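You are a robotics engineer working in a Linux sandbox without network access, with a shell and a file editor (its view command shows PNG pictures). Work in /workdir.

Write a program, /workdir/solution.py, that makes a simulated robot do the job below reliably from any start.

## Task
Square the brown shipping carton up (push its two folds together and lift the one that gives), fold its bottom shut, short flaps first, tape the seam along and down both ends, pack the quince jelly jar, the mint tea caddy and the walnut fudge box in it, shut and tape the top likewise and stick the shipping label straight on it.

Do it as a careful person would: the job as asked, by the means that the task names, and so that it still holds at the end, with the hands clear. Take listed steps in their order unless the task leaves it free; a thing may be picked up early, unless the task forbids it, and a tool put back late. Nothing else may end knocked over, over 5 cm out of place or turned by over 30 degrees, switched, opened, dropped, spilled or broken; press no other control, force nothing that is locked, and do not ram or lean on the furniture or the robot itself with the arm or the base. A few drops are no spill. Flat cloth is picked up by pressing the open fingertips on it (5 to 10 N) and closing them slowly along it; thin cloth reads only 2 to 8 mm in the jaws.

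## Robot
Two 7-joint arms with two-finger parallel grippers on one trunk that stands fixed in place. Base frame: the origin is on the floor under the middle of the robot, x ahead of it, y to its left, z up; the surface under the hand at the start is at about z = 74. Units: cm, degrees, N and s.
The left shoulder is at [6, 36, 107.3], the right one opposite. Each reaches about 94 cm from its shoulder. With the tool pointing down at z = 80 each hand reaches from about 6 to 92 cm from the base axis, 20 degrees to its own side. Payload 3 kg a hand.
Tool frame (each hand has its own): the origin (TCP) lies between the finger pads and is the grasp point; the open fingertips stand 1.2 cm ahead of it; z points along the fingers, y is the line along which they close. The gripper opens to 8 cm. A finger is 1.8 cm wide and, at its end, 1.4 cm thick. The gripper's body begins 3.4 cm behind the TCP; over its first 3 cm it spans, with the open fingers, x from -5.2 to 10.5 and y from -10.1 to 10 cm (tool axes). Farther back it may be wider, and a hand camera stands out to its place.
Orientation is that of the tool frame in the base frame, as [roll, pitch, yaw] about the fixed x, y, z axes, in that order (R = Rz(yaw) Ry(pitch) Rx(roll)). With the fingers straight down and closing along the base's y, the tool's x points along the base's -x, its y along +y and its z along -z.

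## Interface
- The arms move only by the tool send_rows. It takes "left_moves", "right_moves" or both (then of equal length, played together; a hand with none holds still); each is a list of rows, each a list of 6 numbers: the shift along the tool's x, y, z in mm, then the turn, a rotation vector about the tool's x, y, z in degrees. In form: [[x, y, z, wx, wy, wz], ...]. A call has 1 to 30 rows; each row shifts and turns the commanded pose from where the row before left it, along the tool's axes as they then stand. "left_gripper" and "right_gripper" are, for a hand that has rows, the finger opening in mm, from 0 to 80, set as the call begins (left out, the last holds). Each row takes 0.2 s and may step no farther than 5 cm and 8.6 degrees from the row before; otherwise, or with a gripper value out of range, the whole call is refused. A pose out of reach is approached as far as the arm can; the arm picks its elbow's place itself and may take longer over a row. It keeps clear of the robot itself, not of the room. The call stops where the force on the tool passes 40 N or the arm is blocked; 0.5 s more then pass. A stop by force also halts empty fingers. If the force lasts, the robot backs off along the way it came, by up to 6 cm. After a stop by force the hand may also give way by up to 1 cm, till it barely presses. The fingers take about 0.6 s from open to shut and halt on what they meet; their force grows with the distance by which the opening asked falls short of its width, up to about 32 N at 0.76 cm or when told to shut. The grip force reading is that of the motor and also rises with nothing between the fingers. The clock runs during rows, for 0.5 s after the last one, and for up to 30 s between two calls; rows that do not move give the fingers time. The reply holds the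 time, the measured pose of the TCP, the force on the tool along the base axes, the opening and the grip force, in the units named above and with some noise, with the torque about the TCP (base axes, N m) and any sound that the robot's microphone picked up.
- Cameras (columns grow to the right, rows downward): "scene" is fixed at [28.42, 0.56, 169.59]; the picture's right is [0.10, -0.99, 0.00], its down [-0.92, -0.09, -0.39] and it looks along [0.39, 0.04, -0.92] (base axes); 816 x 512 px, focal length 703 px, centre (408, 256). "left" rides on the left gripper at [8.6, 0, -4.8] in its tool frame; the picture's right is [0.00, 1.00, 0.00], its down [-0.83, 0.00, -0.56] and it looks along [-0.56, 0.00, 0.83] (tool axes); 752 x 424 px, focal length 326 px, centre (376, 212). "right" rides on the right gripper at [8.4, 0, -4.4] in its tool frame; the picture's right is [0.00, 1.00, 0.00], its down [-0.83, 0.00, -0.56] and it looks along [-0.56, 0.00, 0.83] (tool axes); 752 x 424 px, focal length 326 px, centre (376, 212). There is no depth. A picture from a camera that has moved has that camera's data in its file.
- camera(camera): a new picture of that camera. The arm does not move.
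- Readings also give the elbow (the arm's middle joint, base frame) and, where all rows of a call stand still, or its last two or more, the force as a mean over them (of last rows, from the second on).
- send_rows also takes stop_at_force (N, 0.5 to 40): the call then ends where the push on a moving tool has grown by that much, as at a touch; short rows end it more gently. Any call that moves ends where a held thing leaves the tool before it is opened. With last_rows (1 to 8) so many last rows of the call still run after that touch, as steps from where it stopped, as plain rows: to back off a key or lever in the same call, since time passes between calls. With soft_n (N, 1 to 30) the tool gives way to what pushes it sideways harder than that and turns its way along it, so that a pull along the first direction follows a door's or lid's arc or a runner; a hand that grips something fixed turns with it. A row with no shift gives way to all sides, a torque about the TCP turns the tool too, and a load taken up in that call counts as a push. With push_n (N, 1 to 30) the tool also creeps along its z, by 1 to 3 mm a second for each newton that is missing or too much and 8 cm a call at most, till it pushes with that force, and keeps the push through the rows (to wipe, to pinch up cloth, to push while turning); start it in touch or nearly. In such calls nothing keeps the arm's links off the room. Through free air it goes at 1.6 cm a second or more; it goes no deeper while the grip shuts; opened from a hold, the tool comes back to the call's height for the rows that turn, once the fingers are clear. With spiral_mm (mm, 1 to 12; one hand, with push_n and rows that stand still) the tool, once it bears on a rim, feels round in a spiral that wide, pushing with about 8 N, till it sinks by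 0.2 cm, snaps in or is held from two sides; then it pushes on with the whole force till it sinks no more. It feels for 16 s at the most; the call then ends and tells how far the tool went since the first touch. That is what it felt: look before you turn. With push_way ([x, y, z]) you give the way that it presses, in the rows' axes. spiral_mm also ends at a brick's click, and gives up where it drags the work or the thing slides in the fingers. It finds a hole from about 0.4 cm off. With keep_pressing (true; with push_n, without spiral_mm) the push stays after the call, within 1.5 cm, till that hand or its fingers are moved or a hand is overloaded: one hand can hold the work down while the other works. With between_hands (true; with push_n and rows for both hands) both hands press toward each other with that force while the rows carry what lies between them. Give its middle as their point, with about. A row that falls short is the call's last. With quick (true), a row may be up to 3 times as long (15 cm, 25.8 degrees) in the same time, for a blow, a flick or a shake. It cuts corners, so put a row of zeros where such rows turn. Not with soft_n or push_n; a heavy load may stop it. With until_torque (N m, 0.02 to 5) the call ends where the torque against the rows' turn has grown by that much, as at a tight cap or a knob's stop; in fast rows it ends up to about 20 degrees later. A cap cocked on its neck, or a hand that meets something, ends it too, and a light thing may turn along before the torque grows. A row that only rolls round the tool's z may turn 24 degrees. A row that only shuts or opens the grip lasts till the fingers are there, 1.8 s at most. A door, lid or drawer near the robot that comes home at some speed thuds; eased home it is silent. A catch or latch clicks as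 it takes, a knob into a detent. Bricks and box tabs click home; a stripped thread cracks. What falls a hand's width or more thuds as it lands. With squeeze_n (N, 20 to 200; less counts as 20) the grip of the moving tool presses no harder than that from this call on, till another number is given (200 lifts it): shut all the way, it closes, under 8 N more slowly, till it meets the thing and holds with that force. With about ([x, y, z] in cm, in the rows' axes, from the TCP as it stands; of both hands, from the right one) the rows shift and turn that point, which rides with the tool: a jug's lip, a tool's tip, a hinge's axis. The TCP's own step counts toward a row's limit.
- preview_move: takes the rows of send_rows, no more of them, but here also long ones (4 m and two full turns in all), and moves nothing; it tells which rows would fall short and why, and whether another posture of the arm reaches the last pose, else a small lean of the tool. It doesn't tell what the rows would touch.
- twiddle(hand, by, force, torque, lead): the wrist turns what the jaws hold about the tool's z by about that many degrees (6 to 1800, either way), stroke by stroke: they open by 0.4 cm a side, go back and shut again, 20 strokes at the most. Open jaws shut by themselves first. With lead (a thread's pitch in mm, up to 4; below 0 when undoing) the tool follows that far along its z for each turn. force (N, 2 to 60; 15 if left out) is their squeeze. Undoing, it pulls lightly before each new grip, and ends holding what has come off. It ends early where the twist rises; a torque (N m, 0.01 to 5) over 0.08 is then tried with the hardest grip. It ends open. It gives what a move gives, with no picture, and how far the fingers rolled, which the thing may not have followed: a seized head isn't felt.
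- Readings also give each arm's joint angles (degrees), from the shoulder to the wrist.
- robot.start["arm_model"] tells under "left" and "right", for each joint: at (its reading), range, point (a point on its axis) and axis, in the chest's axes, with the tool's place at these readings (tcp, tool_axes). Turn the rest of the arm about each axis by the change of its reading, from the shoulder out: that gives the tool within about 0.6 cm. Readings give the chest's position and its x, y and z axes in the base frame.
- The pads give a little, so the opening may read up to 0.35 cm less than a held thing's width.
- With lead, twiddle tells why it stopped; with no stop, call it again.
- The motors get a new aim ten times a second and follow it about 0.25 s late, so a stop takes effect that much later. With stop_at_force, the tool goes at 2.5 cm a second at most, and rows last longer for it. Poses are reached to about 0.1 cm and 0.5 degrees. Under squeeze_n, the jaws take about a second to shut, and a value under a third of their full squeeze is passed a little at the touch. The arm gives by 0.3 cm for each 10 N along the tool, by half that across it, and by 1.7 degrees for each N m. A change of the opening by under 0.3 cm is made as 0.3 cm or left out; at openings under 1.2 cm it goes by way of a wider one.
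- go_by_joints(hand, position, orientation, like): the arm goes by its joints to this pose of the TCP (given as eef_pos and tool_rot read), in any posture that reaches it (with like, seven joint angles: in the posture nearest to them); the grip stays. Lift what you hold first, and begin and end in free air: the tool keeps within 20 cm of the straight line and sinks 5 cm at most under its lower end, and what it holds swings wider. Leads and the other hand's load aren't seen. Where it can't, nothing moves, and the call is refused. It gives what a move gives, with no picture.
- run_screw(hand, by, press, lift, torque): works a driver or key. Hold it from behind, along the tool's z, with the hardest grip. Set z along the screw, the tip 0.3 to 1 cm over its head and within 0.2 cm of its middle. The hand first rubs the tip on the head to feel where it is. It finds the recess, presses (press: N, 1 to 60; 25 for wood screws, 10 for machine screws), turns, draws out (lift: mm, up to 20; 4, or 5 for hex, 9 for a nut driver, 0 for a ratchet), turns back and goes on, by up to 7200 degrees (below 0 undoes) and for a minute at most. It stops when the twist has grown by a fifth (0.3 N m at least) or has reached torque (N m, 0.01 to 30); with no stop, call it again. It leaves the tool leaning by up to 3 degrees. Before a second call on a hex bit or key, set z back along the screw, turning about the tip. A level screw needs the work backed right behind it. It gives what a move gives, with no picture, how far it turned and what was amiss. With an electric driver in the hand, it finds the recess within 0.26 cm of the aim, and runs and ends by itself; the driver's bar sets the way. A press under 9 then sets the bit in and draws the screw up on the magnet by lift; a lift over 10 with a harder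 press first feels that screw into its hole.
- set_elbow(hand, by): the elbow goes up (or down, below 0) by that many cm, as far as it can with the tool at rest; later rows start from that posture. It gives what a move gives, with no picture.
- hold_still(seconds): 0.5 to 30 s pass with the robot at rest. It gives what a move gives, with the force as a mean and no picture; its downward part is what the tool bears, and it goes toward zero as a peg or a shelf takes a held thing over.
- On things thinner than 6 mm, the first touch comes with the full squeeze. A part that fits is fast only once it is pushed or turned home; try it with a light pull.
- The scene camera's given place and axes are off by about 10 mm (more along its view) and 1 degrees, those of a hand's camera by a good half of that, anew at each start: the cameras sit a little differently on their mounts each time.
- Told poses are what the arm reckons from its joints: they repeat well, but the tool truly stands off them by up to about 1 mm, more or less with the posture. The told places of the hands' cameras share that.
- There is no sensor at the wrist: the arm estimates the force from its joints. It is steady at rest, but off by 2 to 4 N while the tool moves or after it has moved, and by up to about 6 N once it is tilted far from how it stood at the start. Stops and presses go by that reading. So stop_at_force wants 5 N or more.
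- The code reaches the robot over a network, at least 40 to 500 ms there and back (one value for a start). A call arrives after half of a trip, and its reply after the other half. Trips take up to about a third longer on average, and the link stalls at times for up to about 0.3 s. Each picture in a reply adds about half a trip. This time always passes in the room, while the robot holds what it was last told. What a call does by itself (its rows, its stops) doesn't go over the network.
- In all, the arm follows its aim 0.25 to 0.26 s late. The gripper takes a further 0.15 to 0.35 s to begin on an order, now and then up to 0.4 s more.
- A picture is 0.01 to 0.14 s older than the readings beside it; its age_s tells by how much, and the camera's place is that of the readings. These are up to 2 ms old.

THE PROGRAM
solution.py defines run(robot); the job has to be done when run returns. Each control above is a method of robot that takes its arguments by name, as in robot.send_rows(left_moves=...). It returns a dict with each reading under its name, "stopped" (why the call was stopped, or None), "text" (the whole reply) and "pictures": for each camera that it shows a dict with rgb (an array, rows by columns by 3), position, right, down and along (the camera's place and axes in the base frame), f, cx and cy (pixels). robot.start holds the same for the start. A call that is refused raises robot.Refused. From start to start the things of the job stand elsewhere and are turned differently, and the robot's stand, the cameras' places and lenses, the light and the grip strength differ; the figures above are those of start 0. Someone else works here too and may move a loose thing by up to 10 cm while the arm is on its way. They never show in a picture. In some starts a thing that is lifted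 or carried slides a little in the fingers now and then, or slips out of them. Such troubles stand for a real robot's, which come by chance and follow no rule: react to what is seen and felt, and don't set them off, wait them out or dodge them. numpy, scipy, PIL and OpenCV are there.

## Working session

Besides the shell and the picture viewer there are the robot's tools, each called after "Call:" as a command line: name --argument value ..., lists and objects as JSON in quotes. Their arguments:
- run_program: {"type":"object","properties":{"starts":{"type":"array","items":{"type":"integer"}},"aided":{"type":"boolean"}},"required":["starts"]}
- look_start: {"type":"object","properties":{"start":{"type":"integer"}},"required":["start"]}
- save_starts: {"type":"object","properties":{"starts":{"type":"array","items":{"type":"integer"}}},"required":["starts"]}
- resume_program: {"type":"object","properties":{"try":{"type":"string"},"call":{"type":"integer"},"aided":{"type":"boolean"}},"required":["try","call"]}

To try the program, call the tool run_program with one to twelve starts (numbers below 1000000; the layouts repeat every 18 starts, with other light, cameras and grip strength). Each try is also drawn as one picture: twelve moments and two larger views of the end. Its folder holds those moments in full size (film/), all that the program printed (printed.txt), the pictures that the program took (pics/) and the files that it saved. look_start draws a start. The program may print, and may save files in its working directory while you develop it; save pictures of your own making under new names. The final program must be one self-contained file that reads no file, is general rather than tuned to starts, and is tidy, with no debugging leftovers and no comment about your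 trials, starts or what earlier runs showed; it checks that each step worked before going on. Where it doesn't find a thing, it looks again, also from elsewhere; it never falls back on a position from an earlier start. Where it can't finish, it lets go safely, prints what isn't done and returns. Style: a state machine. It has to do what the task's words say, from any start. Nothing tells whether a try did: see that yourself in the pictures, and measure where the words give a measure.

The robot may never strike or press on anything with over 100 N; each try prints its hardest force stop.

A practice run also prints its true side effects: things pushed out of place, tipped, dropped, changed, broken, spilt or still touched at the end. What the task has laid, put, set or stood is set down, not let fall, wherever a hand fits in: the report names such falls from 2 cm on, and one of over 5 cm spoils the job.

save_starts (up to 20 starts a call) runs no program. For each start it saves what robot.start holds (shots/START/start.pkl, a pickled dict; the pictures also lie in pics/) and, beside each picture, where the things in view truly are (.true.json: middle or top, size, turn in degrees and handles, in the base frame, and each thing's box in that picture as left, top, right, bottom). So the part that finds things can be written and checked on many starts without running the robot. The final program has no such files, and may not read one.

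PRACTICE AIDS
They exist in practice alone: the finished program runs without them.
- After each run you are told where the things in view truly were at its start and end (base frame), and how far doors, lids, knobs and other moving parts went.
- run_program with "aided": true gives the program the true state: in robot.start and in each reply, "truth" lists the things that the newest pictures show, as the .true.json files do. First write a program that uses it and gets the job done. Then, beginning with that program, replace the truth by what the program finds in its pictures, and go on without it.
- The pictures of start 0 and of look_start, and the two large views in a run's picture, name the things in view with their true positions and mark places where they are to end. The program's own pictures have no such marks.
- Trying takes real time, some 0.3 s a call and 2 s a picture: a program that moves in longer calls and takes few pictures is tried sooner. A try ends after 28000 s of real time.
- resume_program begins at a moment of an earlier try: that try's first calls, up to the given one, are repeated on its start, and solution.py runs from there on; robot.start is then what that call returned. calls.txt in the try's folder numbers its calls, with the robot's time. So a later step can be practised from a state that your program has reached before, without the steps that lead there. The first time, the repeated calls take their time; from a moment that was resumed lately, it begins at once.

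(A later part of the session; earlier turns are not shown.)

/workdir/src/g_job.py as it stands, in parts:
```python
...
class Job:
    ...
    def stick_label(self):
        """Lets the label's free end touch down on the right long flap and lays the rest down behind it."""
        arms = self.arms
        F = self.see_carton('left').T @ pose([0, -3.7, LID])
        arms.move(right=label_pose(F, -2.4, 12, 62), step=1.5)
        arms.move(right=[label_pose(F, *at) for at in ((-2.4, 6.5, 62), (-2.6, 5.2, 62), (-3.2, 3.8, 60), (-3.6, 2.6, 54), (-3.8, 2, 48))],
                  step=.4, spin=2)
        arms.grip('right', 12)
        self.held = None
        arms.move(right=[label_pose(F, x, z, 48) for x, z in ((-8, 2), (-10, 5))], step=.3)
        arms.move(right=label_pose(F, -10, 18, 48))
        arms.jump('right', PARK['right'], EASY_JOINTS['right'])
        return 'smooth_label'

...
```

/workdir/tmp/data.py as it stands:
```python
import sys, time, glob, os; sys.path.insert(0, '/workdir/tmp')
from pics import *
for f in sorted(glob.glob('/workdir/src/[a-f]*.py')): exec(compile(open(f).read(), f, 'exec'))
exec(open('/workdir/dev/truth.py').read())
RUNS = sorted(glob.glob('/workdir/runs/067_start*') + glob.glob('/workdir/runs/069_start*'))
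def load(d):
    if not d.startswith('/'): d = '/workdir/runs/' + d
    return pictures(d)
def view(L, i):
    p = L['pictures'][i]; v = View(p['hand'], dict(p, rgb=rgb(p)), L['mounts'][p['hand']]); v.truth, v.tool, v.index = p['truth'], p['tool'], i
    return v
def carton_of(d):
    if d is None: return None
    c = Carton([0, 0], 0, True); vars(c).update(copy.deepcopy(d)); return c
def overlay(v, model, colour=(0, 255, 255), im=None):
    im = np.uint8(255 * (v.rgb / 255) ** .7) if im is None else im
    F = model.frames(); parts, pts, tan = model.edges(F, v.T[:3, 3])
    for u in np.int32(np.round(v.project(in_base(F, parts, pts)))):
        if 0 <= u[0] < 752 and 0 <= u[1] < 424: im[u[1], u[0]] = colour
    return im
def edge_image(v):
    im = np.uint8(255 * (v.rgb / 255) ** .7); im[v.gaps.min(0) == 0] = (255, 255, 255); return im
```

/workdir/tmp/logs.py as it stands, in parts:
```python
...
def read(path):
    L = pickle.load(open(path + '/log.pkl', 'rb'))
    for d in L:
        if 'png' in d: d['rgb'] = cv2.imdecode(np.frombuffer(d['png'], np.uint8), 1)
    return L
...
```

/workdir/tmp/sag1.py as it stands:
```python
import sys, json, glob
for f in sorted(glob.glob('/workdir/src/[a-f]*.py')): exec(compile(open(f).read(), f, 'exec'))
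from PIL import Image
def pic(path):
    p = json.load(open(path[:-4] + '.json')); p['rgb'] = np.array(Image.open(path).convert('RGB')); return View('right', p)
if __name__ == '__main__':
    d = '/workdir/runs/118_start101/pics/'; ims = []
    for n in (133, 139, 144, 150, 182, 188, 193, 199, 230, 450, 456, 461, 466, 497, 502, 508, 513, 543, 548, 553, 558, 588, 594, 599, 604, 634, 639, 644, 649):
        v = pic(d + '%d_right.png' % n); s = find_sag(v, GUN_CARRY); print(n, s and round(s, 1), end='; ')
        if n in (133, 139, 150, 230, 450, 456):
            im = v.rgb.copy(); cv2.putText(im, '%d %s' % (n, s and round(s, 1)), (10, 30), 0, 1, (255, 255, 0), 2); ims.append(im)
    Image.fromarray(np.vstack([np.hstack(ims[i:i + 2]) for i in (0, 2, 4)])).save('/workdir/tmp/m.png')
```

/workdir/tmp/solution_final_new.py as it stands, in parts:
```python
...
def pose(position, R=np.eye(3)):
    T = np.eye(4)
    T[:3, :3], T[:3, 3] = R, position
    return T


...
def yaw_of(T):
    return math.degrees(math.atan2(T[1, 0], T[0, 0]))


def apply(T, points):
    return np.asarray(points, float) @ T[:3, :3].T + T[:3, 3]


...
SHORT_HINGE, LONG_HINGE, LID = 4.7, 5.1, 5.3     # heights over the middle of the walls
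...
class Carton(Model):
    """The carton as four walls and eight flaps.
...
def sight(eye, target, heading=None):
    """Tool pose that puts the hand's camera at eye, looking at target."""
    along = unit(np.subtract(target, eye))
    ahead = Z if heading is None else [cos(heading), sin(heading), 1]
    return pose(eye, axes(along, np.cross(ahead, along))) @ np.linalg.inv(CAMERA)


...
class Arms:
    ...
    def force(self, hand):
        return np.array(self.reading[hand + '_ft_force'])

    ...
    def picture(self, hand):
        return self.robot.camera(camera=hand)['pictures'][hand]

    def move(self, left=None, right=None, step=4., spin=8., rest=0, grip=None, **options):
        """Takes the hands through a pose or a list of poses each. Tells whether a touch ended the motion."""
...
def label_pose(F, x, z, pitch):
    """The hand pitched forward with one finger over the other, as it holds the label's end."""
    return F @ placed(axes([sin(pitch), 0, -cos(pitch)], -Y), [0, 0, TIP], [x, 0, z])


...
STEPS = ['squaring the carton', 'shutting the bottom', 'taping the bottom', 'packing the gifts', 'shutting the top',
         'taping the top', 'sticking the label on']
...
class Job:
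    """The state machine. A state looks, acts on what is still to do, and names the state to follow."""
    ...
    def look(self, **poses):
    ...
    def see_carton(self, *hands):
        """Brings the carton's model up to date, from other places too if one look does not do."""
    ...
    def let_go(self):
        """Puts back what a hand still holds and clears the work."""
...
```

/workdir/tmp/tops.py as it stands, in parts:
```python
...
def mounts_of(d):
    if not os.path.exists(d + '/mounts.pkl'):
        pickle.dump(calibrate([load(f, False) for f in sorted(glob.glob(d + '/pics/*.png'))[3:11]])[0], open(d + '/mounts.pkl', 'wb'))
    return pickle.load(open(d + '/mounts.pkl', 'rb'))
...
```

View /workdir/tmp/m2.png

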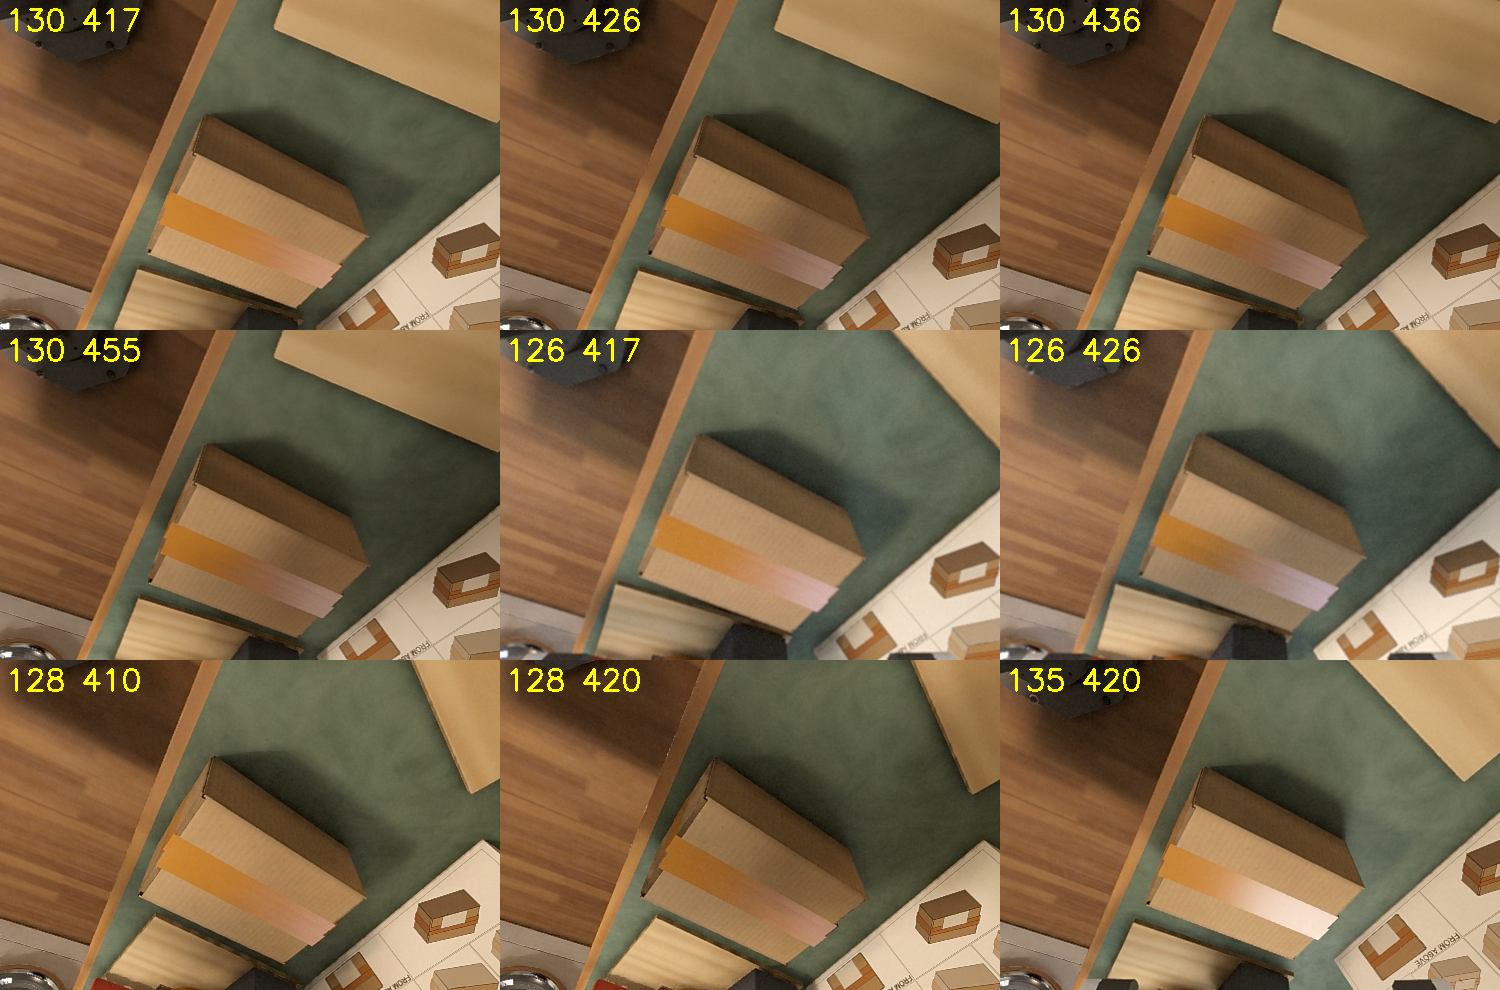

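```bash
cd /workdir && export OMP_NUM_THREADS=1 && cat > tmp/mklabel.py <<'E'
exec(open('/workdir/tmp/tops.py').read().rsplit("if __name__", 1)[0])
shift, mode = float(sys.argv[1]), sys.argv[2]
M = {h: m.round(5).tolist() for h, m in mounts_of('/workdir/runs/125_start130').items()}
s = open('/workdir/tmp/solution_final_new.py' if mode == 'watch' else '/workdir/solution.py').read() + f'''

def run(robot):
    job = Job(robot); arms = job.arms
    job.mounts = {{h: np.array(m) for h, m in {M!r}.items()}}
    job.carton = c = Carton(np.array([59.6, 4.5]), 0, False); c.taped = [True, True]; c.flaps[:] = 90
    job.held = 'label'; job.done = set(STEPS[:-1])
    if {mode!r} == 'watch':
        C = job.see_carton('left').T; print('carton', C[:3, 3].round(2), round(yaw_of(C), 1))
        F = C @ pose([{shift}, -3.7, LID])
        arms.move(right=label_pose(F, -2.4, 12, 62), step=1.5, rest=3); f0 = arms.force('right')
        job.look(left=sight(apply(C, [-13, 30, 16]), apply(C, [-8, -3, 6])))
        for at in ((-2.4, 8, 62), (-2.4, 6.5, 62), (-2.5, 5.8, 62), (-2.6, 5.2, 62), (-2.9, 4.5, 61), (-3.2, 3.8, 60), (-3.4, 3.2, 57), (-3.6, 2.6, 54), (-3.8, 2, 48)):
            try: arms.move(right=label_pose(F, *at), step=.4, spin=2, rest=3)
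            except Setback as e:
                print(at, 'STOP', e); arms.picture('left'); return
            print(at, 'force', (arms.force('right') - f0).round(1), 'off', (arms.at('right')[:3, 3] - arms.aim['right'][:3, 3]).round(2), 'joints', np.round(arms.reading['right_joint angles']))
            if at[1] in (6.5, 5.2, 3.8, 2): arms.picture('left')
    else:
        state = 'stick_label'
        while state:
            print(state); state = getattr(job, state)()
        print(job.done >= set(STEPS)); job.let_go()
'''
open('/workdir/solution.py', 'w').write(s)
E
python3 tmp/mklabel.py 0 watch && python3 -m py_compile solution.py
```

```text
(no output)
```

Call:
resume_program --try "125_start130" --call 364

```text
start 130: the program ran to its end; ended at 1122 s after 18 calls; force stops 0; side effects: pc label is still touched; picture: runs/126_start130/film.png
truly, at the start (base frame, cm): brown shipping carton middle [64.2, 11.5, 74.2], turned -90.0 degrees; quince jelly jar middle [54.5, 29.8, 78.7], turned -80.0 degrees; brown shipping carton inside top [59.7, 11.5, 81.8], turned -90.0 degrees; mint tea caddy middle [63.9, 31.3, 78.9], turned -80.0 degrees; walnut fudge box middle [73.2, 32.9, 77.2], turned -80.0 degrees; shipping label middle [73.3, -22.8, 82.7], turned -86.0 degrees; brown shipping carton back bottom flap middle [55.3, -3.5, 75.1], turned to 0.0 degrees (shut 90.0, open 0.0); brown shipping carton right bottom flap middle [55.7, -7.0, 74.4], turned to -0.0 degrees (shut 90.0, open 0.0); gift board middle [63.9, 31.3, 74.6], turned -80.0 degrees; brown shipping carton front bottom flap middle [55.3, 11.5, 74.2], turned to 0.0 degrees (shut 90.0, open 0.0); brown shipping carton back wall middle [64.2, -3.5, 75.1], turned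 to 178.0 degrees (shut 90.0, open 0.0); brown shipping carton left bottom flap middle [55.7, 15.0, 74.8], turned to 0.0 degrees (shut 90.0, open 0.0); brown shipping carton left wall middle [64.2, 15.0, 74.8], turned to 2.0 degrees (shut 90.0, open 0.0); brown shipping carton left top flap middle [72.7, 15.0, 74.8], turned to 0.0 degrees (shut 90.0, open 0.0); brown shipping carton back top flap middle [73.1, -3.5, 75.1], turned to 0.0 degrees (shut 90.0, open 0.0); brown shipping carton front top flap middle [73.1, 11.5, 74.2], turned to 0.0 degrees (shut 90.0, open 0.0)
truly, at the end (base frame, cm): brown shipping carton middle [60.0, -3.2, 79.2], turned -180.0 degrees; shipping label middle [60.4, 0.9, 85.9], turned -89.0 degrees; brown shipping carton front top flap middle [59.9, 0.6, 84.3], turned to 90.3 degrees (shut 90.0, open 0.0); brown shipping carton right top flap middle [52.3, 4.5, 83.9], turned to 90.0 degrees (shut 90.0, open 0.0); brown shipping carton back top flap middle [59.5, 8.4, 84.3], turned to 90.3 degrees (shut 90.0, open 0.0); brown shipping carton right wall middle [48.5, 4.4, 79.2], turned to 88.4 degrees (shut 90.0, open 0.0); brown shipping carton left top flap middle [67.1, 4.5, 83.9], turned to 90.0 degrees (shut 90.0, open 0.0); brown shipping carton back wall middle [59.4, 12.2, 79.2], turned to 91.6 degrees (shut 90.0, open 0.0); brown shipping carton left wall middle [70.9, 4.6, 79.2], turned to 88.4 degrees (shut 90.0, open 0.0); gift board middle [63.9, 31.3, 74.6], turned -80.0 degrees; label feeder middle [76.1, -22.6, 78.9], turned -86.0 degrees; mailing board middle [67.0, -30.4, 74.6], turned -86.0 degrees; red tape gun middle [64.9, -36.0, 78.1], turned 5.0 degrees; carton leaflet middle [96.2, 4.0, 87.3], turned -90.0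 degrees
truly, parts that move: brown shipping carton back bottom flap turns from 90 (shut) to 0 (open) degrees: 0 at the start, -1.5 to 90.4 on the way, 90 at the end; brown shipping carton right bottom flap turns from 90 (shut) to 0 (open) degrees: -0 at the start, -0 to 151.7 on the way, 89.7 at the end; brown shipping carton front bottom flap turns from 90 (shut) to 0 (open) degrees: 0 at the start, -2.2 to 90.4 on the way, 90 at the end; brown shipping carton back wall turns from 90 (shut) to 0 (open) degrees: 178 at the start, 45 to 178 on the way, 91.6 at the end; brown shipping carton left bottom flap turns from 90 (shut) to 0 (open) degrees: 0 at the start, -2.9 to 152.8 on the way, 89.7 at the end; brown shipping carton left wall turns from 90 (shut) to 0 (open) degrees: 2 at the start, 2 to 135 on the way, 88.4 at the end; brown shipping carton left top flap turns from 90 (shut) to 0 (open) degrees: 0 at the start, 0 to 147.1 on the way, 90 at the end; brown shipping carton back top flap turns from 90 (shut) to 0 (open) degrees: 0 at the start, -122 to 90.3 on the way, 90.3 at the end
carton [59.75  4.55 79.3 ] 0.9
(-2.4, 8, 62) force [0.1 0.5 2.8] off [ 0.02 -0.09 -0.05] joints [  12.   20.   31.  127. -118.   47.   48.]
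(-2.4, 6.5, 62) force [-0.2  2.2  1.9] off [ 0.04 -0.1  -0.04] joints [  12.   23.   31.  126. -120.   48.   50.]
(-2.5, 5.8, 62) force [-0.7  1.9  0.6] off [ 0.05 -0.03 -0.05] joints [  12.   24.   31.  126. -120.   49.   50.]
(-2.6, 5.2, 62) force [0.9 0.5 9.8] off [ 0.17 -0.05  0.32] joints [  12.   24.   31.  126. -120.   49.   50.]
(-2.9, 4.5, 61) force [ 3.1  0.1 16.6] off [ 0.29 -0.02  0.58] joints [  12.   24.   31.  126. -119.   47.   49.]
(-3.2, 3.8, 60) force [-0.8  0.1  2.6] off [ 0.05 -0.05 -0.01] joints [  12.   25.   31.  126. -120.   48.   50.]
(-3.4, 3.2, 57) force [-1.   2.3  2.3] off [ 0.06 -0.04 -0.03] joints [  12.   26.   31.  126. -118.   46.   49.]
(-3.6, 2.6, 54) force [0.3 2.  1.2] off [ 0.09 -0.02 -0.02] joints [  11.   26.   31.  125. -116.   44.   46.]
(-3.8, 2, 48) force [ 1.  -1.   0.7] off [ 0.12 -0.04 -0.02] joints [  10.   27.   31.  124. -110.   39.   40.]
```

```bash
cd /workdir && python3 build.py final && cat > tmp/watchpics.py <<'E'
import sys, glob, numpy as np, cv2
from PIL import Image
ims=[]
for f in sorted(glob.glob(sys.argv[1]+'/pics/*left.png'))[-4:]:
    im=np.uint8(255*(np.array(Image.open(f).convert('RGB'))/255)**.7); cv2.putText(im,f[-12:-9],(5,30),0,1,(255,255,0),2); ims.append(im)
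while len(ims)<4: ims.append(0*ims[0])
Image.fromarray(np.vstack([np.hstack(ims[i:i+2]) for i in (0,2)])).save('/workdir/tmp/m.png')
E
python3 tmp/watchpics.py $(ls -d runs/126_*)
```

```text
final 1766 lines
```

View /workdir/tmp/m.png

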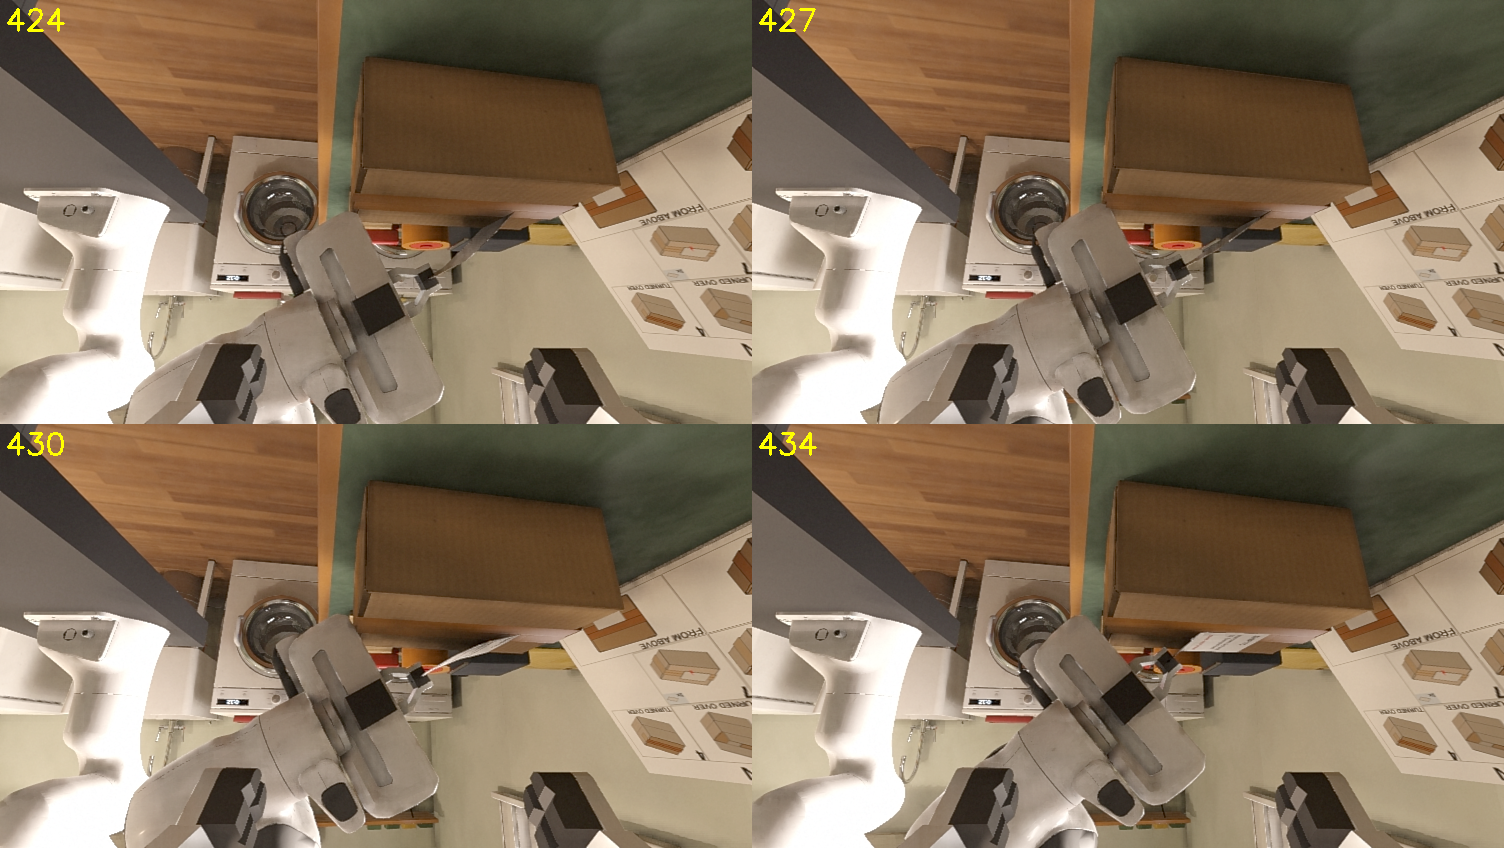

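```bash
cd /workdir && export OMP_NUM_THREADS=1 && python3 - <<'E'
f='/workdir/src/g_job.py'; s=open(f).read()
old='''        """Lets the label's free end touch down on the right long flap and lays the rest down behind it."""
        arms = self.arms
        F = self.see_carton('left').T @ pose([0, -3.7, LID])
'''
new='''        """Lets the label's free end touch down on the right long flap and lays the rest down behind it.

        The label goes a little toward the near end, so that the gripper's body passes down clear of the carton's edge.
        """
        arms = self.arms
        F = self.see_carton('left').T @ pose([-1.5, -3.7, LID])
'''
assert s.count(old)==1; open(f,'w').write(s.replace(old,new))
E
python3 tmp/mklabel.py -1.5 watch
```

```text
(no output)
```

Call:
resume_program --try "125_start130" --call 364

```text
start 130: the program ran to its end; ended at 1122 s after 18 calls; force stops 0; side effects: pc label is still touched; picture: runs/127_start130/film.png
truly, at the start (base frame, cm): brown shipping carton middle [64.2, 11.5, 74.2], turned -90.0 degrees; quince jelly jar middle [54.5, 29.8, 78.7], turned -80.0 degrees; brown shipping carton inside top [59.7, 11.5, 81.8], turned -90.0 degrees; mint tea caddy middle [63.9, 31.3, 78.9], turned -80.0 degrees; walnut fudge box middle [73.2, 32.9, 77.2], turned -80.0 degrees; shipping label middle [73.3, -22.8, 82.7], turned -86.0 degrees; brown shipping carton back bottom flap middle [55.3, -3.5, 75.1], turned to 0.0 degrees (shut 90.0, open 0.0); brown shipping carton right bottom flap middle [55.7, -7.0, 74.4], turned to -0.0 degrees (shut 90.0, open 0.0); gift board middle [63.9, 31.3, 74.6], turned -80.0 degrees; brown shipping carton front bottom flap middle [55.3, 11.5, 74.2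], turned to 0.0 degrees (shut 90.0, open 0.0); brown shipping carton back wall middle [64.2, -3.5, 75.1], turned to 178.0 degrees (shut 90.0, open 0.0); brown shipping carton left bottom flap middle [55.7, 15.0, 74.8], turned to 0.0 degrees (shut 90.0, open 0.0); brown shipping carton left wall middle [64.2, 15.0, 74.8], turned to 2.0 degrees (shut 90.0, open 0.0); brown shipping carton left top flap middle [72.7, 15.0, 74.8], turned to 0.0 degrees (shut 90.0, open 0.0); brown shipping carton back top flap middle [73.1, -3.5, 75.1], turned to 0.0 degrees (shut 90.0, open 0.0); brown shipping carton front top flap middle [73.1, 11.5, 74.2], turned to 0.0 degrees (shut 90.0, open 0.0)
truly, at the end (base frame, cm): brown shipping carton middle [59.7, -3.2, 79.2], turned -179.0 degrees; shipping label middle [59.0, 0.8, 85.9], turned -89.0 degrees; brown shipping carton right top flap middle [52.1, 4.5, 83.9], turned to 90.0 degrees (shut 90.0, open 0.0); brown shipping carton front top flap middle [59.7, 0.6, 84.3], turned to 90.3 degrees (shut 90.0, open 0.0); brown shipping carton back top flap middle [59.2, 8.3, 84.3], turned to 90.3 degrees (shut 90.0, open 0.0); brown shipping carton right wall middle [48.3, 4.4, 79.2], turned to 88.4 degrees (shut 90.0, open 0.0); brown shipping carton left top flap middle [66.8, 4.4, 83.9], turned to 90.0 degrees (shut 90.0, open 0.0); brown shipping carton back wall middle [59.2, 12.1, 79.2], turned to 91.6 degrees (shut 90.0, open 0.0); brown shipping carton back bottom flap middle [59.2, 8.3, 74.2], turned to 90.0 degrees (shut 90.0, open 0.0); brown shipping carton left wall middle [70.7, 4.6, 79.2], turned to 88.4 degrees (shut 90.0, open 0.0); gift board middle [63.9, 31.3, 74.6], turned -80.0 degrees; label feeder middle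 [76.1, -22.6, 78.9], turned -86.0 degrees; mailing board middle [67.0, -30.4, 74.6], turned -86.0 degrees; red tape gun middle [64.9, -36.0, 78.1], turned 5.0 degrees; carton leaflet middle [96.2, 4.0, 87.3], turned -90.0 degrees
truly, parts that move: brown shipping carton back bottom flap turns from 90 (shut) to 0 (open) degrees: 0 at the start, 0 to 90 on the way, 90 at the end; brown shipping carton right bottom flap turns from 90 (shut) to 0 (open) degrees: -0 at the start, -0 to -0 on the way, -0 at the end; brown shipping carton front bottom flap turns from 90 (shut) to 0 (open) degrees: 0 at the start, 0 to 90 on the way, 90 at the end; brown shipping carton back wall turns from 90 (shut) to 0 (open) degrees: 178 at the start, 91.6 to 178 on the way, 91.6 at the end; brown shipping carton left bottom flap turns from 90 (shut) to 0 (open) degrees: 0 at the start, 0 to 0 on the way, 0 at the end; brown shipping carton left wall turns from 90 (shut) to 0 (open) degrees: 2 at the start, 2 to 88.4 on the way, 88.4 at the end; brown shipping carton left top flap turns from 90 (shut) to 0 (open) degrees: 0 at the start, 0 to 90 on the way, 90 at the end; brown shipping carton back top flap turns from 90 (shut) to 0 (open) degrees: 0 at the start, 0 to 90.3 on the way, 90.3 at the end
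carton [59.76  4.55 79.3 ] 0.8
(-2.4, 8, 62) force [-0.4  0.5  0.8] off [ 0.03 -0.03 -0.04] joints [  12.   19.   32.  129. -117.   48.   48.]
(-2.4, 6.5, 62) force [-0.7  1.4  0.3] off [-0.01 -0.05 -0.03] joints [  12.   21.   32.  128. -119.   49.   50.]
(-2.5, 5.8, 62) force [0.2 0.7 0.7] off [ 0.04 -0.09 -0.03] joints [  12.   22.   32.  128. -119.   50.   51.]
(-2.6, 5.2, 62) force [-0.6  0.6 -0.7] off [ 0.1  -0.06 -0.01] joints [  13.   23.   32.  128. -120.   50.   51.]
(-2.9, 4.5, 61) force [-0.3  0.5 -0.2] off [ 0.06 -0.   -0.03] joints [  13.   24.   32.  128. -120.   50.   52.]
(-3.2, 3.8, 60) force [-0.7  0.6 -1. ] off [ 0.1  -0.03 -0.02] joints [  13.   24.   32.  128. -119.   50.   51.]
(-3.4, 3.2, 57) force [-1.3 -0.3 -0.7] off [ 0.04 -0.08 -0.01] joints [  12.   24.   32.  128. -118.   47.   50.]
(-3.6, 2.6, 54) force [0.5 0.8 0.1] off [ 0.07 -0.08 -0.09] joints [  12.   25.   32.  127. -115.   45.   47.]
(-3.8, 2, 48) force [ 1.9  2.1 -1.2] off [ 0.12 -0.07 -0.07] joints [  10.   26.   32.  126. -110.   39.   41.]
```

```bash
cd /workdir && export OMP_NUM_THREADS=1 && python3 tmp/watchpics.py $(ls -d runs/127_*) && python3 build.py final && python3 tmp/mklabel.py 0 states
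```

```text
final 1769 lines
```

Call:
resume_program --try "125_start130" --call 364

```text
start 130: the program ran to its end; ended at 1160 s after 23 calls; force stops 0; side effects: none; picture: runs/128_start130/film.png
truly, at the start (base frame, cm): brown shipping carton middle [64.2, 11.5, 74.2], turned -90.0 degrees; quince jelly jar middle [54.5, 29.8, 78.7], turned -80.0 degrees; brown shipping carton inside top [59.7, 11.5, 81.8], turned -90.0 degrees; mint tea caddy middle [63.9, 31.3, 78.9], turned -80.0 degrees; walnut fudge box middle [73.2, 32.9, 77.2], turned -80.0 degrees; shipping label middle [73.3, -22.8, 82.7], turned -86.0 degrees; brown shipping carton back bottom flap middle [55.3, -3.5, 75.1], turned to 0.0 degrees (shut 90.0, open 0.0); brown shipping carton right bottom flap middle [55.7, -7.0, 74.4], turned to -0.0 degrees (shut 90.0, open 0.0); gift board middle [63.9, 31.3, 74.6], turned -80.0 degrees; brown shipping carton front bottom flap middle [55.3, 11.5, 74.2], turned to 0.0 degrees (shut 90.0, open 0.0); brown shipping carton back wall middle [64.2, -3.5, 75.1], turned to 178.0 degrees (shut 90.0, open 0.0); brown shipping carton left bottom flap middle [55.7, 15.0, 74.8], turned to 0.0 degrees (shut 90.0, open 0.0); brown shipping carton left wall middle [64.2, 15.0, 74.8], turned to 2.0 degrees (shut 90.0, open 0.0); brown shipping carton left top flap middle [72.7, 15.0, 74.8], turned to 0.0 degrees (shut 90.0, open 0.0); brown shipping carton back top flap middle [73.1, -3.5, 75.1], turned to 0.0 degrees (shut 90.0, open 0.0); brown shipping carton front top flap middle [73.1, 11.5, 74.2], turned to 0.0 degrees (shut 90.0, open 0.0)
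truly, at the end (base frame, cm): brown shipping carton middle [59.6, -3.2, 79.2], turned -179.0 degrees; shipping label middle [58.3, 0.8, 84.5], turned -89.0 degrees; red tape gun middle [64.9, -36.0, 78.1], turned 5.0 degrees; brown shipping carton back top flap middle [59.0, 8.4, 84.3], turned to 90.3 degrees (shut 90.0, open 0.0); gift board middle [63.9, 31.3, 74.6], turned -80.0 degrees; brown shipping carton back wall middle [59.0, 12.2, 79.2], turned to 91.6 degrees (shut 90.0, open 0.0); mailing board middle [67.0, -30.4, 74.6], turned -86.0 degrees; brown shipping carton right top flap middle [51.9, 4.5, 83.9], turned to 90.0 degrees (shut 90.0, open 0.0); label feeder middle [76.1, -22.6, 78.9], turned -86.0 degrees; brown shipping carton left top flap middle [66.6, 4.5, 83.9], turned to 90.0 degrees (shut 90.0, open 0.0); brown shipping carton front top flap middle [59.5, 0.6, 84.3], turned to 90.3 degrees (shut 90.0, open 0.0)
truly, parts that move: brown shipping carton back bottom flap turns from 90 (shut) to 0 (open) degrees: 0 at the start, 0 to 0 on the way, 0 at the end; brown shipping carton right bottom flap turns from 90 (shut) to 0 (open) degrees: -0 at the start, -0 to -0 on the way, -0 at the end; brown shipping carton front bottom flap turns from 90 (shut) to 0 (open) degrees: 0 at the start, 0 to 90 on the way, 90 at the end; brown shipping carton back wall turns from 90 (shut) to 0 (open) degrees: 178 at the start, 91.6 to 178 on the way, 91.6 at the end; brown shipping carton left bottom flap turns from 90 (shut) to 0 (open) degrees: 0 at the start, 0 to 0 on the way, 0 at the end; brown shipping carton left wall turns from 90 (shut) to 0 (open) degrees: 2 at the start, 2 to 88.4 on the way, 88.4 at the end; brown shipping carton left top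 flap turns from 90 (shut) to 0 (open) degrees: 0 at the start, 0 to 90 on the way, 90 at the end; brown shipping carton back top flap turns from 90 (shut) to 0 (open) degrees: 0 at the start, 0 to 90.3 on the way, 90.3 at the end
stick_label
smooth_label
check_label
True
```

```bash
cd /workdir && python3 build.py final
```

```text
final 1769 lines
```

View /workdir/tmp/m.png

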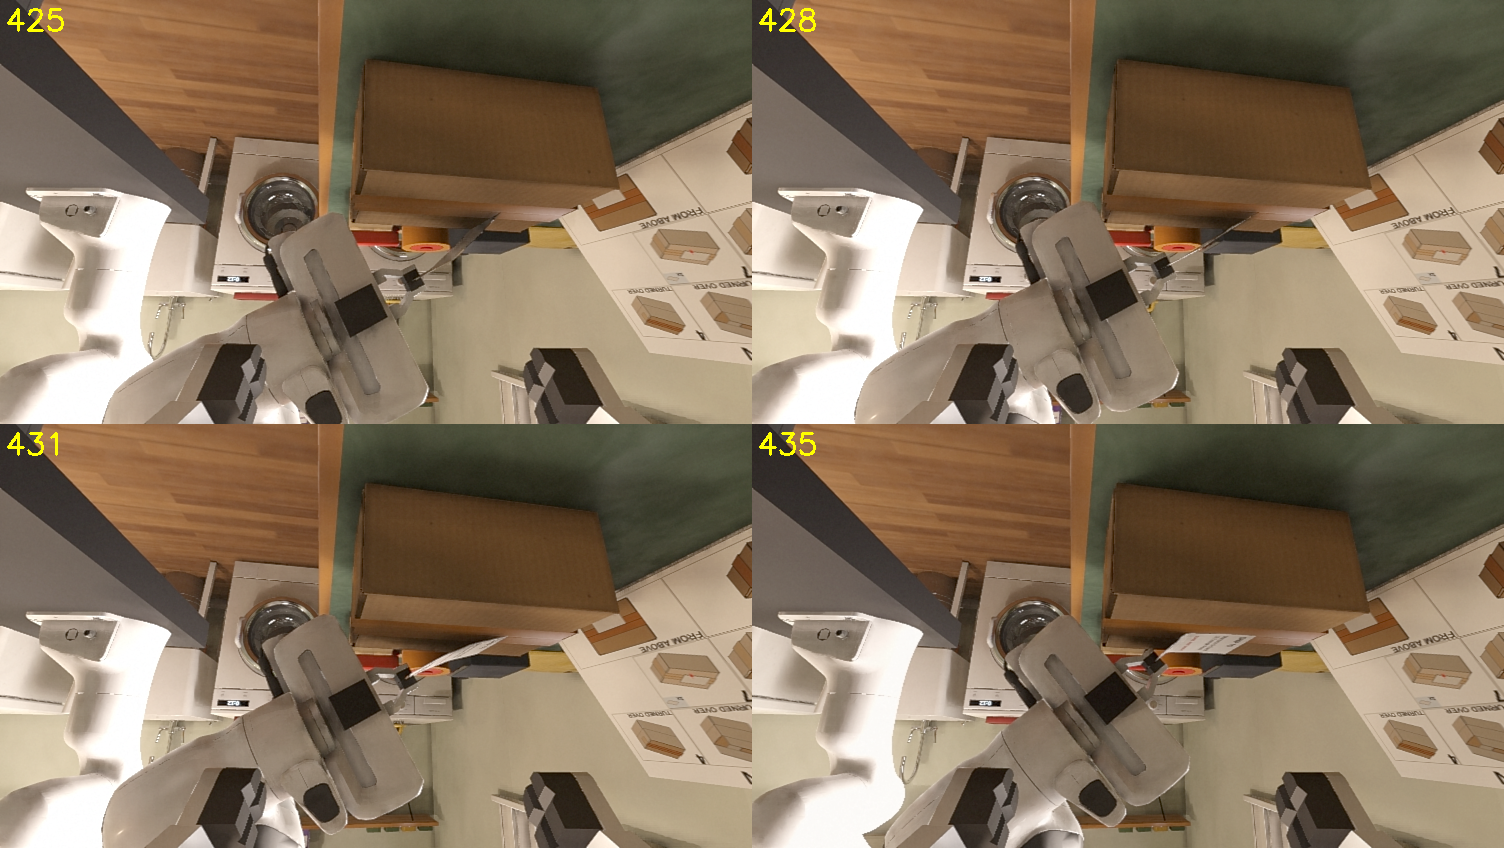

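```bash
cd /workdir && md5sum solution.py && diff tmp/solution_final_120.py solution.py; cp solution.py tmp/solution_final_129.py; cp -r src tmp/src_129
```

```text
8081d01556059911002079a574d62aed  solution.py
1584c1584
<         """Yields views, a place and a reach: for the carton's inside, the flap that gifts are carried over, and the table."""
---
>         """Yields views, a place and a reach: for the carton's inside, the flap that gifts are carried over, the mat and the board."""
1591,1592c1591,1593
<             target = [*eye + toward, floor]
<             yield self.look(left=sight([*eye, 106], target)), pose(target), (24, 18)
---
>             views = self.look(left=sight([*eye, 106], [*eye + toward, floor]))
>             for height in (TABLE - BOARD, TABLE):
>                 yield views, pose([*eye + toward, height]), (24, 18)
1678c1679,1682
<         """Lets the label's free end touch down on the right long flap and lays the rest down behind it."""
---
>         """Lets the label's free end touch down on the right long flap and lays the rest down behind it.
> 
>         The label goes a little toward the near end, so that the gripper's body passes down clear of the carton's edge.
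>         """
1680c1684
<         F = self.see_carton('left').T @ pose([0, -3.7, LID])
---
>         F = self.see_carton('left').T @ pose([-1.5, -3.7, LID])
```

Call:
run_program --starts '[136,137,138,139,140,141,142,143,144,146,148,151]'

```text
start 136: the program ran to its end; ended at 1127 s after 400 calls; force stops 0; side effects: none; picture: runs/129_start136/film.png
truly, at the start (base frame, cm): brown shipping carton middle [64.2, 6.5, 74.2], turned -90.0 degrees; quince jelly jar middle [54.0, 27.1, 78.7], turned -93.0 degrees; brown shipping carton inside top [59.7, 6.5, 81.8], turned -90.0 degrees; mint tea caddy middle [63.4, 26.6, 78.9], turned -93.0 degrees; walnut fudge box middle [72.9, 26.0, 77.2], turned -93.0 degrees; shipping label middle [70.5, -28.2, 82.7], turned -91.0 degrees; brown shipping carton back wall middle [64.2, -8.5, 75.1], turned to 178.0 degrees (shut 90.0, open 0.0); brown shipping carton back bottom flap middle [55.3, -8.5, 75.1], turned to 0.0 degrees (shut 90.0, open 0.0); brown shipping carton back top flap middle [73.1, -8.5, 75.1], turned to 0.0 degrees (shut 90.0, open 0.0); label feeder middle [73.1, -28.2, 78.9], turned -91.0 degrees; brown shipping carton front bottom flap middle [55.3, 6.5, 74.2], turned to 0.0 degrees (shut 90.0, open 0.0); brown shipping carton front top flap middle [73.1, 6.5, 74.2], turned to 0.0 degrees (shut 90.0, open 0.0); mailing board middle [63.4, -35.2, 74.6], turned -91.0 degrees; brown shipping carton left wall middle [64.2, 10.0, 74.8], turned to 2.0 degrees (shut 90.0, open 0.0); brown shipping carton left bottom flap middle [55.7, 10.0, 74.8], turned to 0.0 degrees (shut 90.0, open 0.0); red tape gun middle [61.8, -40.4, 78.1], turned -1.0 degrees
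truly, at the end (base frame, cm): brown shipping carton middle [60.1, -8.2, 79.2], turned -180.0 degrees; shipping label middle [58.6, -4.2, 84.5], turned -90.0 degrees; red tape gun middle [60.6, -40.2, 78.1], turned -1.0 degrees; mailing board middle [63.6, -35.2, 74.6], turned -91.0 degrees; label feeder middle [73.3, -28.2, 78.9], turned -91.0 degrees; gift board middle [63.5, 26.6, 74.6], turned -93.0 degrees; brown shipping carton front top flap middle [60.1, -4.4, 84.3], turned to 90.3 degrees (shut 90.0, open 0.0); brown shipping carton back top flap middle [59.7, 3.4, 84.3], turned to 90.3 degrees (shut 90.0, open 0.0); brown shipping carton back wall middle [59.7, 7.2, 79.2], turned to 91.5 degrees (shut 90.0, open 0.0); brown shipping carton right top flap middle [52.5, -0.4, 83.9], turned to 90.0 degrees (shut 90.0, open 0.0)
truly, parts that move: brown shipping carton back wall turns from 90 (shut) to 0 (open) degrees: 178 at the start, 45 to 178 on the way, 91.5 at the end; brown shipping carton back bottom flap turns from 90 (shut) to 0 (open) degrees: 0 at the start, -1.4 to 90.4 on the way, 90 at the end; brown shipping carton back top flap turns from 90 (shut) to 0 (open) degrees: 0 at the start, -121.5 to 90.3 on the way, 90.3 at the end; brown shipping carton front bottom flap turns from 90 (shut) to 0 (open) degrees: 0 at the start, -2.1 to 90.4 on the way, 90 at the end; brown shipping carton front top flap turns from 90 (shut) to 0 (open) degrees: 0 at the start, -120.9 to 90.3 on the way, 90.3 at the end; brown shipping carton left wall turns from 90 (shut) to 0 (open) degrees: 2 at the start, 2 to 135 on the way, 88.5 at the end; brown shipping carton left bottom flap turns from 90 (shut) to 0 (open) degrees: 0 at the start, -1.4 to 151.7 on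 the way, 89.7 at the end; brown shipping carton right bottom flap turns from 90 (shut) to 0 (open) degrees: -0 at the start, -0 to 152.7 on the way, 89.7 at the end
The carton is packed, taped and labelled.

start 137: the program ran to its end; ended at 1218 s after 384 calls; force stops 0; side effects: none; picture: runs/129_start137/film.png
truly, at the start (base frame, cm): brown shipping carton middle [69.2, 1.5, 74.2], turned -90.0 degrees; quince jelly jar middle [59.3, 26.9, 78.7], turned -101.0 degrees; brown shipping carton inside top [64.7, 1.5, 81.8], turned -90.0 degrees; mint tea caddy middle [68.6, 25.1, 78.9], turned -101.0 degrees; walnut fudge box middle [77.9, 23.3, 77.2], turned -101.0 degrees; shipping label middle [77.7, -32.0, 82.7], turned -84.0 degrees; brown shipping carton back bottom flap middle [60.3, -13.5, 75.1], turned to 0.0 degrees (shut 90.0, open 0.0); brown shipping carton back wall middle [69.2, -13.5, 75.1], turned to 178.0 degrees (shut 90.0, open 0.0); gift board middle [68.6, 25.1, 74.6], turned -101.0 degrees; brown shipping carton front bottom flap middle [60.3, 1.5, 74.2], turned to 0.0 degrees (shut 90.0, open 0.0); brown shipping carton left bottom flap middle [60.7, 5.0, 74.8], turned to 0.0 degrees (shut 90.0, open 0.0); brown shipping carton back top flap middle [78.1, -13.5, 75.1], turned to 0.0 degrees (shut 90.0, open 0.0); brown shipping carton left wall middle [69.2, 5.0, 74.8], turned to 2.0 degrees (shut 90.0, open 0.0); label feeder middle [80.2, -31.7, 78.9], turned -84.0 degrees; mailing board middle [71.4, -39.8, 74.6], turned -84.0 degrees; brown shipping carton left top flap middle [77.7, 5.0, 74.8], turned to 0.0 degrees (shut 90.0, open 0.0)
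truly, at the end (base frame, cm): brown shipping carton middle [63.1, -13.4, 79.2], turned 174.0 degrees; shipping label middle [62.2, -9.4, 84.5], turned -96.0 degrees; brown shipping carton front top flap middle [63.5, -9.6, 84.3], turned to 90.3 degrees (shut 90.0, open 0.0); brown shipping carton right top flap middle [56.5, -4.8, 83.9], turned to 90.0 degrees (shut 90.0, open 0.0); red tape gun middle [69.3, -45.8, 78.1], turned 5.0 degrees; gift board middle [68.6, 25.1, 74.6], turned -101.0 degrees; mailing board middle [71.5, -39.8, 74.6], turned -85.0 degrees; brown shipping carton left top flap middle [71.1, -6.6, 83.9], turned to 90.0 degrees (shut 90.0, open 0.0); label feeder middle [80.4, -31.7, 78.9], turned -85.0 degrees; brown shipping carton back top flap middle [64.0, -1.9, 84.3], turned to 90.3 degrees (shut 90.0, open 0.0); brown shipping carton right wall middle [52.7, -4.5, 79.2], turned to 88.7 degrees (shut 90.0, open 0.0)
truly, parts that move: brown shipping carton back bottom flap turns from 90 (shut) to 0 (open) degrees: 0 at the start, -1.4 to 90.4 on the way, 90 at the end; brown shipping carton back wall turns from 90 (shut) to 0 (open) degrees: 178 at the start, 45 to 178 on the way, 91.3 at the end; brown shipping carton front bottom flap turns from 90 (shut) to 0 (open) degrees: 0 at the start, -2 to 90.3 on the way, 90 at the end; brown shipping carton left bottom flap turns from 90 (shut) to 0 (open) degrees: 0 at the start, -1.6 to 150.1 on the way, 89.7 at the end; brown shipping carton back top flap turns from 90 (shut) to 0 (open) degrees: 0 at the start, -120.3 to 90.3 on the way, 90.3 at the end; brown shipping carton left wall turns from 90 (shut) to 0 (open) degrees: 2 at the start, 2 to 135 on the way, 88.7 at the end; brown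 shipping carton left top flap turns from 90 (shut) to 0 (open) degrees: 0 at the start, -0.4 to 147.7 on the way, 90 at the end; brown shipping carton right bottom flap turns from 90 (shut) to 0 (open) degrees: -0 at the start, -0 to 154.8 on the way, 89.7 at the end
The carton is packed, taped and labelled.

start 138: the program ran to its end; ended at 1099 s after 391 calls; force stops 0; side effects: none; picture: runs/129_start138/film.png
truly, at the start (base frame, cm): brown shipping carton middle [64.2, 1.5, 74.2], turned -90.0 degrees; quince jelly jar middle [54.6, 23.6, 78.7], turned -88.0 degrees; brown shipping carton inside top [59.7, 1.5, 81.8], turned -90.0 degrees; mint tea caddy middle [64.1, 23.9, 78.9], turned -88.0 degrees; walnut fudge box middle [73.6, 24.3, 77.2], turned -88.0 degrees; shipping label middle [72.0, -34.3, 82.7], turned -94.0 degrees; brown shipping carton right wall middle [64.2, -17.0, 74.4], turned to 2.0 degrees (shut 90.0, open 0.0); brown shipping carton back wall middle [64.2, -13.5, 75.1], turned to 178.0 degrees (shut 90.0, open 0.0); brown shipping carton right bottom flap middle [55.7, -17.0, 74.4], turned to -0.0 degrees (shut 90.0, open 0.0); brown shipping carton back bottom flap middle [55.3, -13.5, 75.1], turned to 0.0 degrees (shut 90.0, open 0.0); label feeder middle [74.6, -34.5, 78.9], turned -94.0 degrees; gift board middle [64.1, 24.0, 74.6], turned -88.0 degrees; brown shipping carton right top flap middle [72.7, -17.0, 74.4], turned to -0.0 degrees (shut 90.0, open 0.0); brown shipping carton back top flap middle [73.1, -13.5, 75.1], turned to 0.0 degrees (shut 90.0, open 0.0); mailing board middle [64.5, -40.9, 74.6], turned -94.0 degrees; red tape gun middle [62.6, -46.0, 78.1], turned -4.0 degrees
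truly, at the end (base frame, cm): brown shipping carton middle [60.0, -13.4, 79.2], turned 180.0 degrees; shipping label middle [58.5, -9.4, 84.5], turned -91.0 degrees; brown shipping carton front top flap middle [60.0, -9.6, 84.3], turned to 90.3 degrees (shut 90.0, open 0.0); red tape gun middle [61.6, -45.9, 78.1], turned -4.0 degrees; brown shipping carton right top flap middle [52.5, -5.6, 83.9], turned to 90.0 degrees (shut 90.0, open 0.0); mailing board middle [64.5, -40.9, 74.6], turned -95.0 degrees; label feeder middle [74.7, -34.5, 78.9], turned -95.0 degrees; gift board middle [64.1, 23.9, 74.6], turned -88.0 degrees; brown shipping carton left top flap middle [67.2, -5.9, 83.9], turned to 90.0 degrees (shut 90.0, open 0.0); brown shipping carton back top flap middle [59.7, -1.9, 84.3], turned to 90.3 degrees (shut 90.0, open 0.0); brown shipping carton right wall middle [48.7, -5.7, 79.2], turned to 88.6 degrees (shut 90.0, open 0.0)
truly, parts that move: brown shipping carton right wall turns from 90 (shut) to 0 (open) degrees: 2 at the start, 2 to 135 on the way, 88.6 at the end; brown shipping carton back wall turns from 90 (shut) to 0 (open) degrees: 178 at the start, 45 to 178 on the way, 91.4 at the end; brown shipping carton right bottom flap turns from 90 (shut) to 0 (open) degrees: -0 at the start, -0 to 150.5 on the way, 89.7 at the end; brown shipping carton back bottom flap turns from 90 (shut) to 0 (open) degrees: 0 at the start, -1.5 to 90.3 on the way, 90 at the end; brown shipping carton right top flap turns from 90 (shut) to 0 (open) degrees: -0 at the start, -0 to 97.4 on the way, 90 at the end; brown shipping carton back top flap turns from 90 (shut) to 0 (open) degrees: 0 at the start, -119 to 90.3 on the way, 90.3 at the end; brown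 shipping carton left bottom flap turns from 90 (shut) to 0 (open) degrees: 0 at the start, -1.2 to 155.1 on the way, 90.9 at the end; brown shipping carton left wall turns from 90 (shut) to 0 (open) degrees: 2 at the start, 2 to 135 on the way, 88.6 at the end
The carton is packed, taped and labelled.

start 139: the program ran to its end; ended at 1049 s after 384 calls; force stops 0; side effects: none; picture: runs/129_start139/film.png
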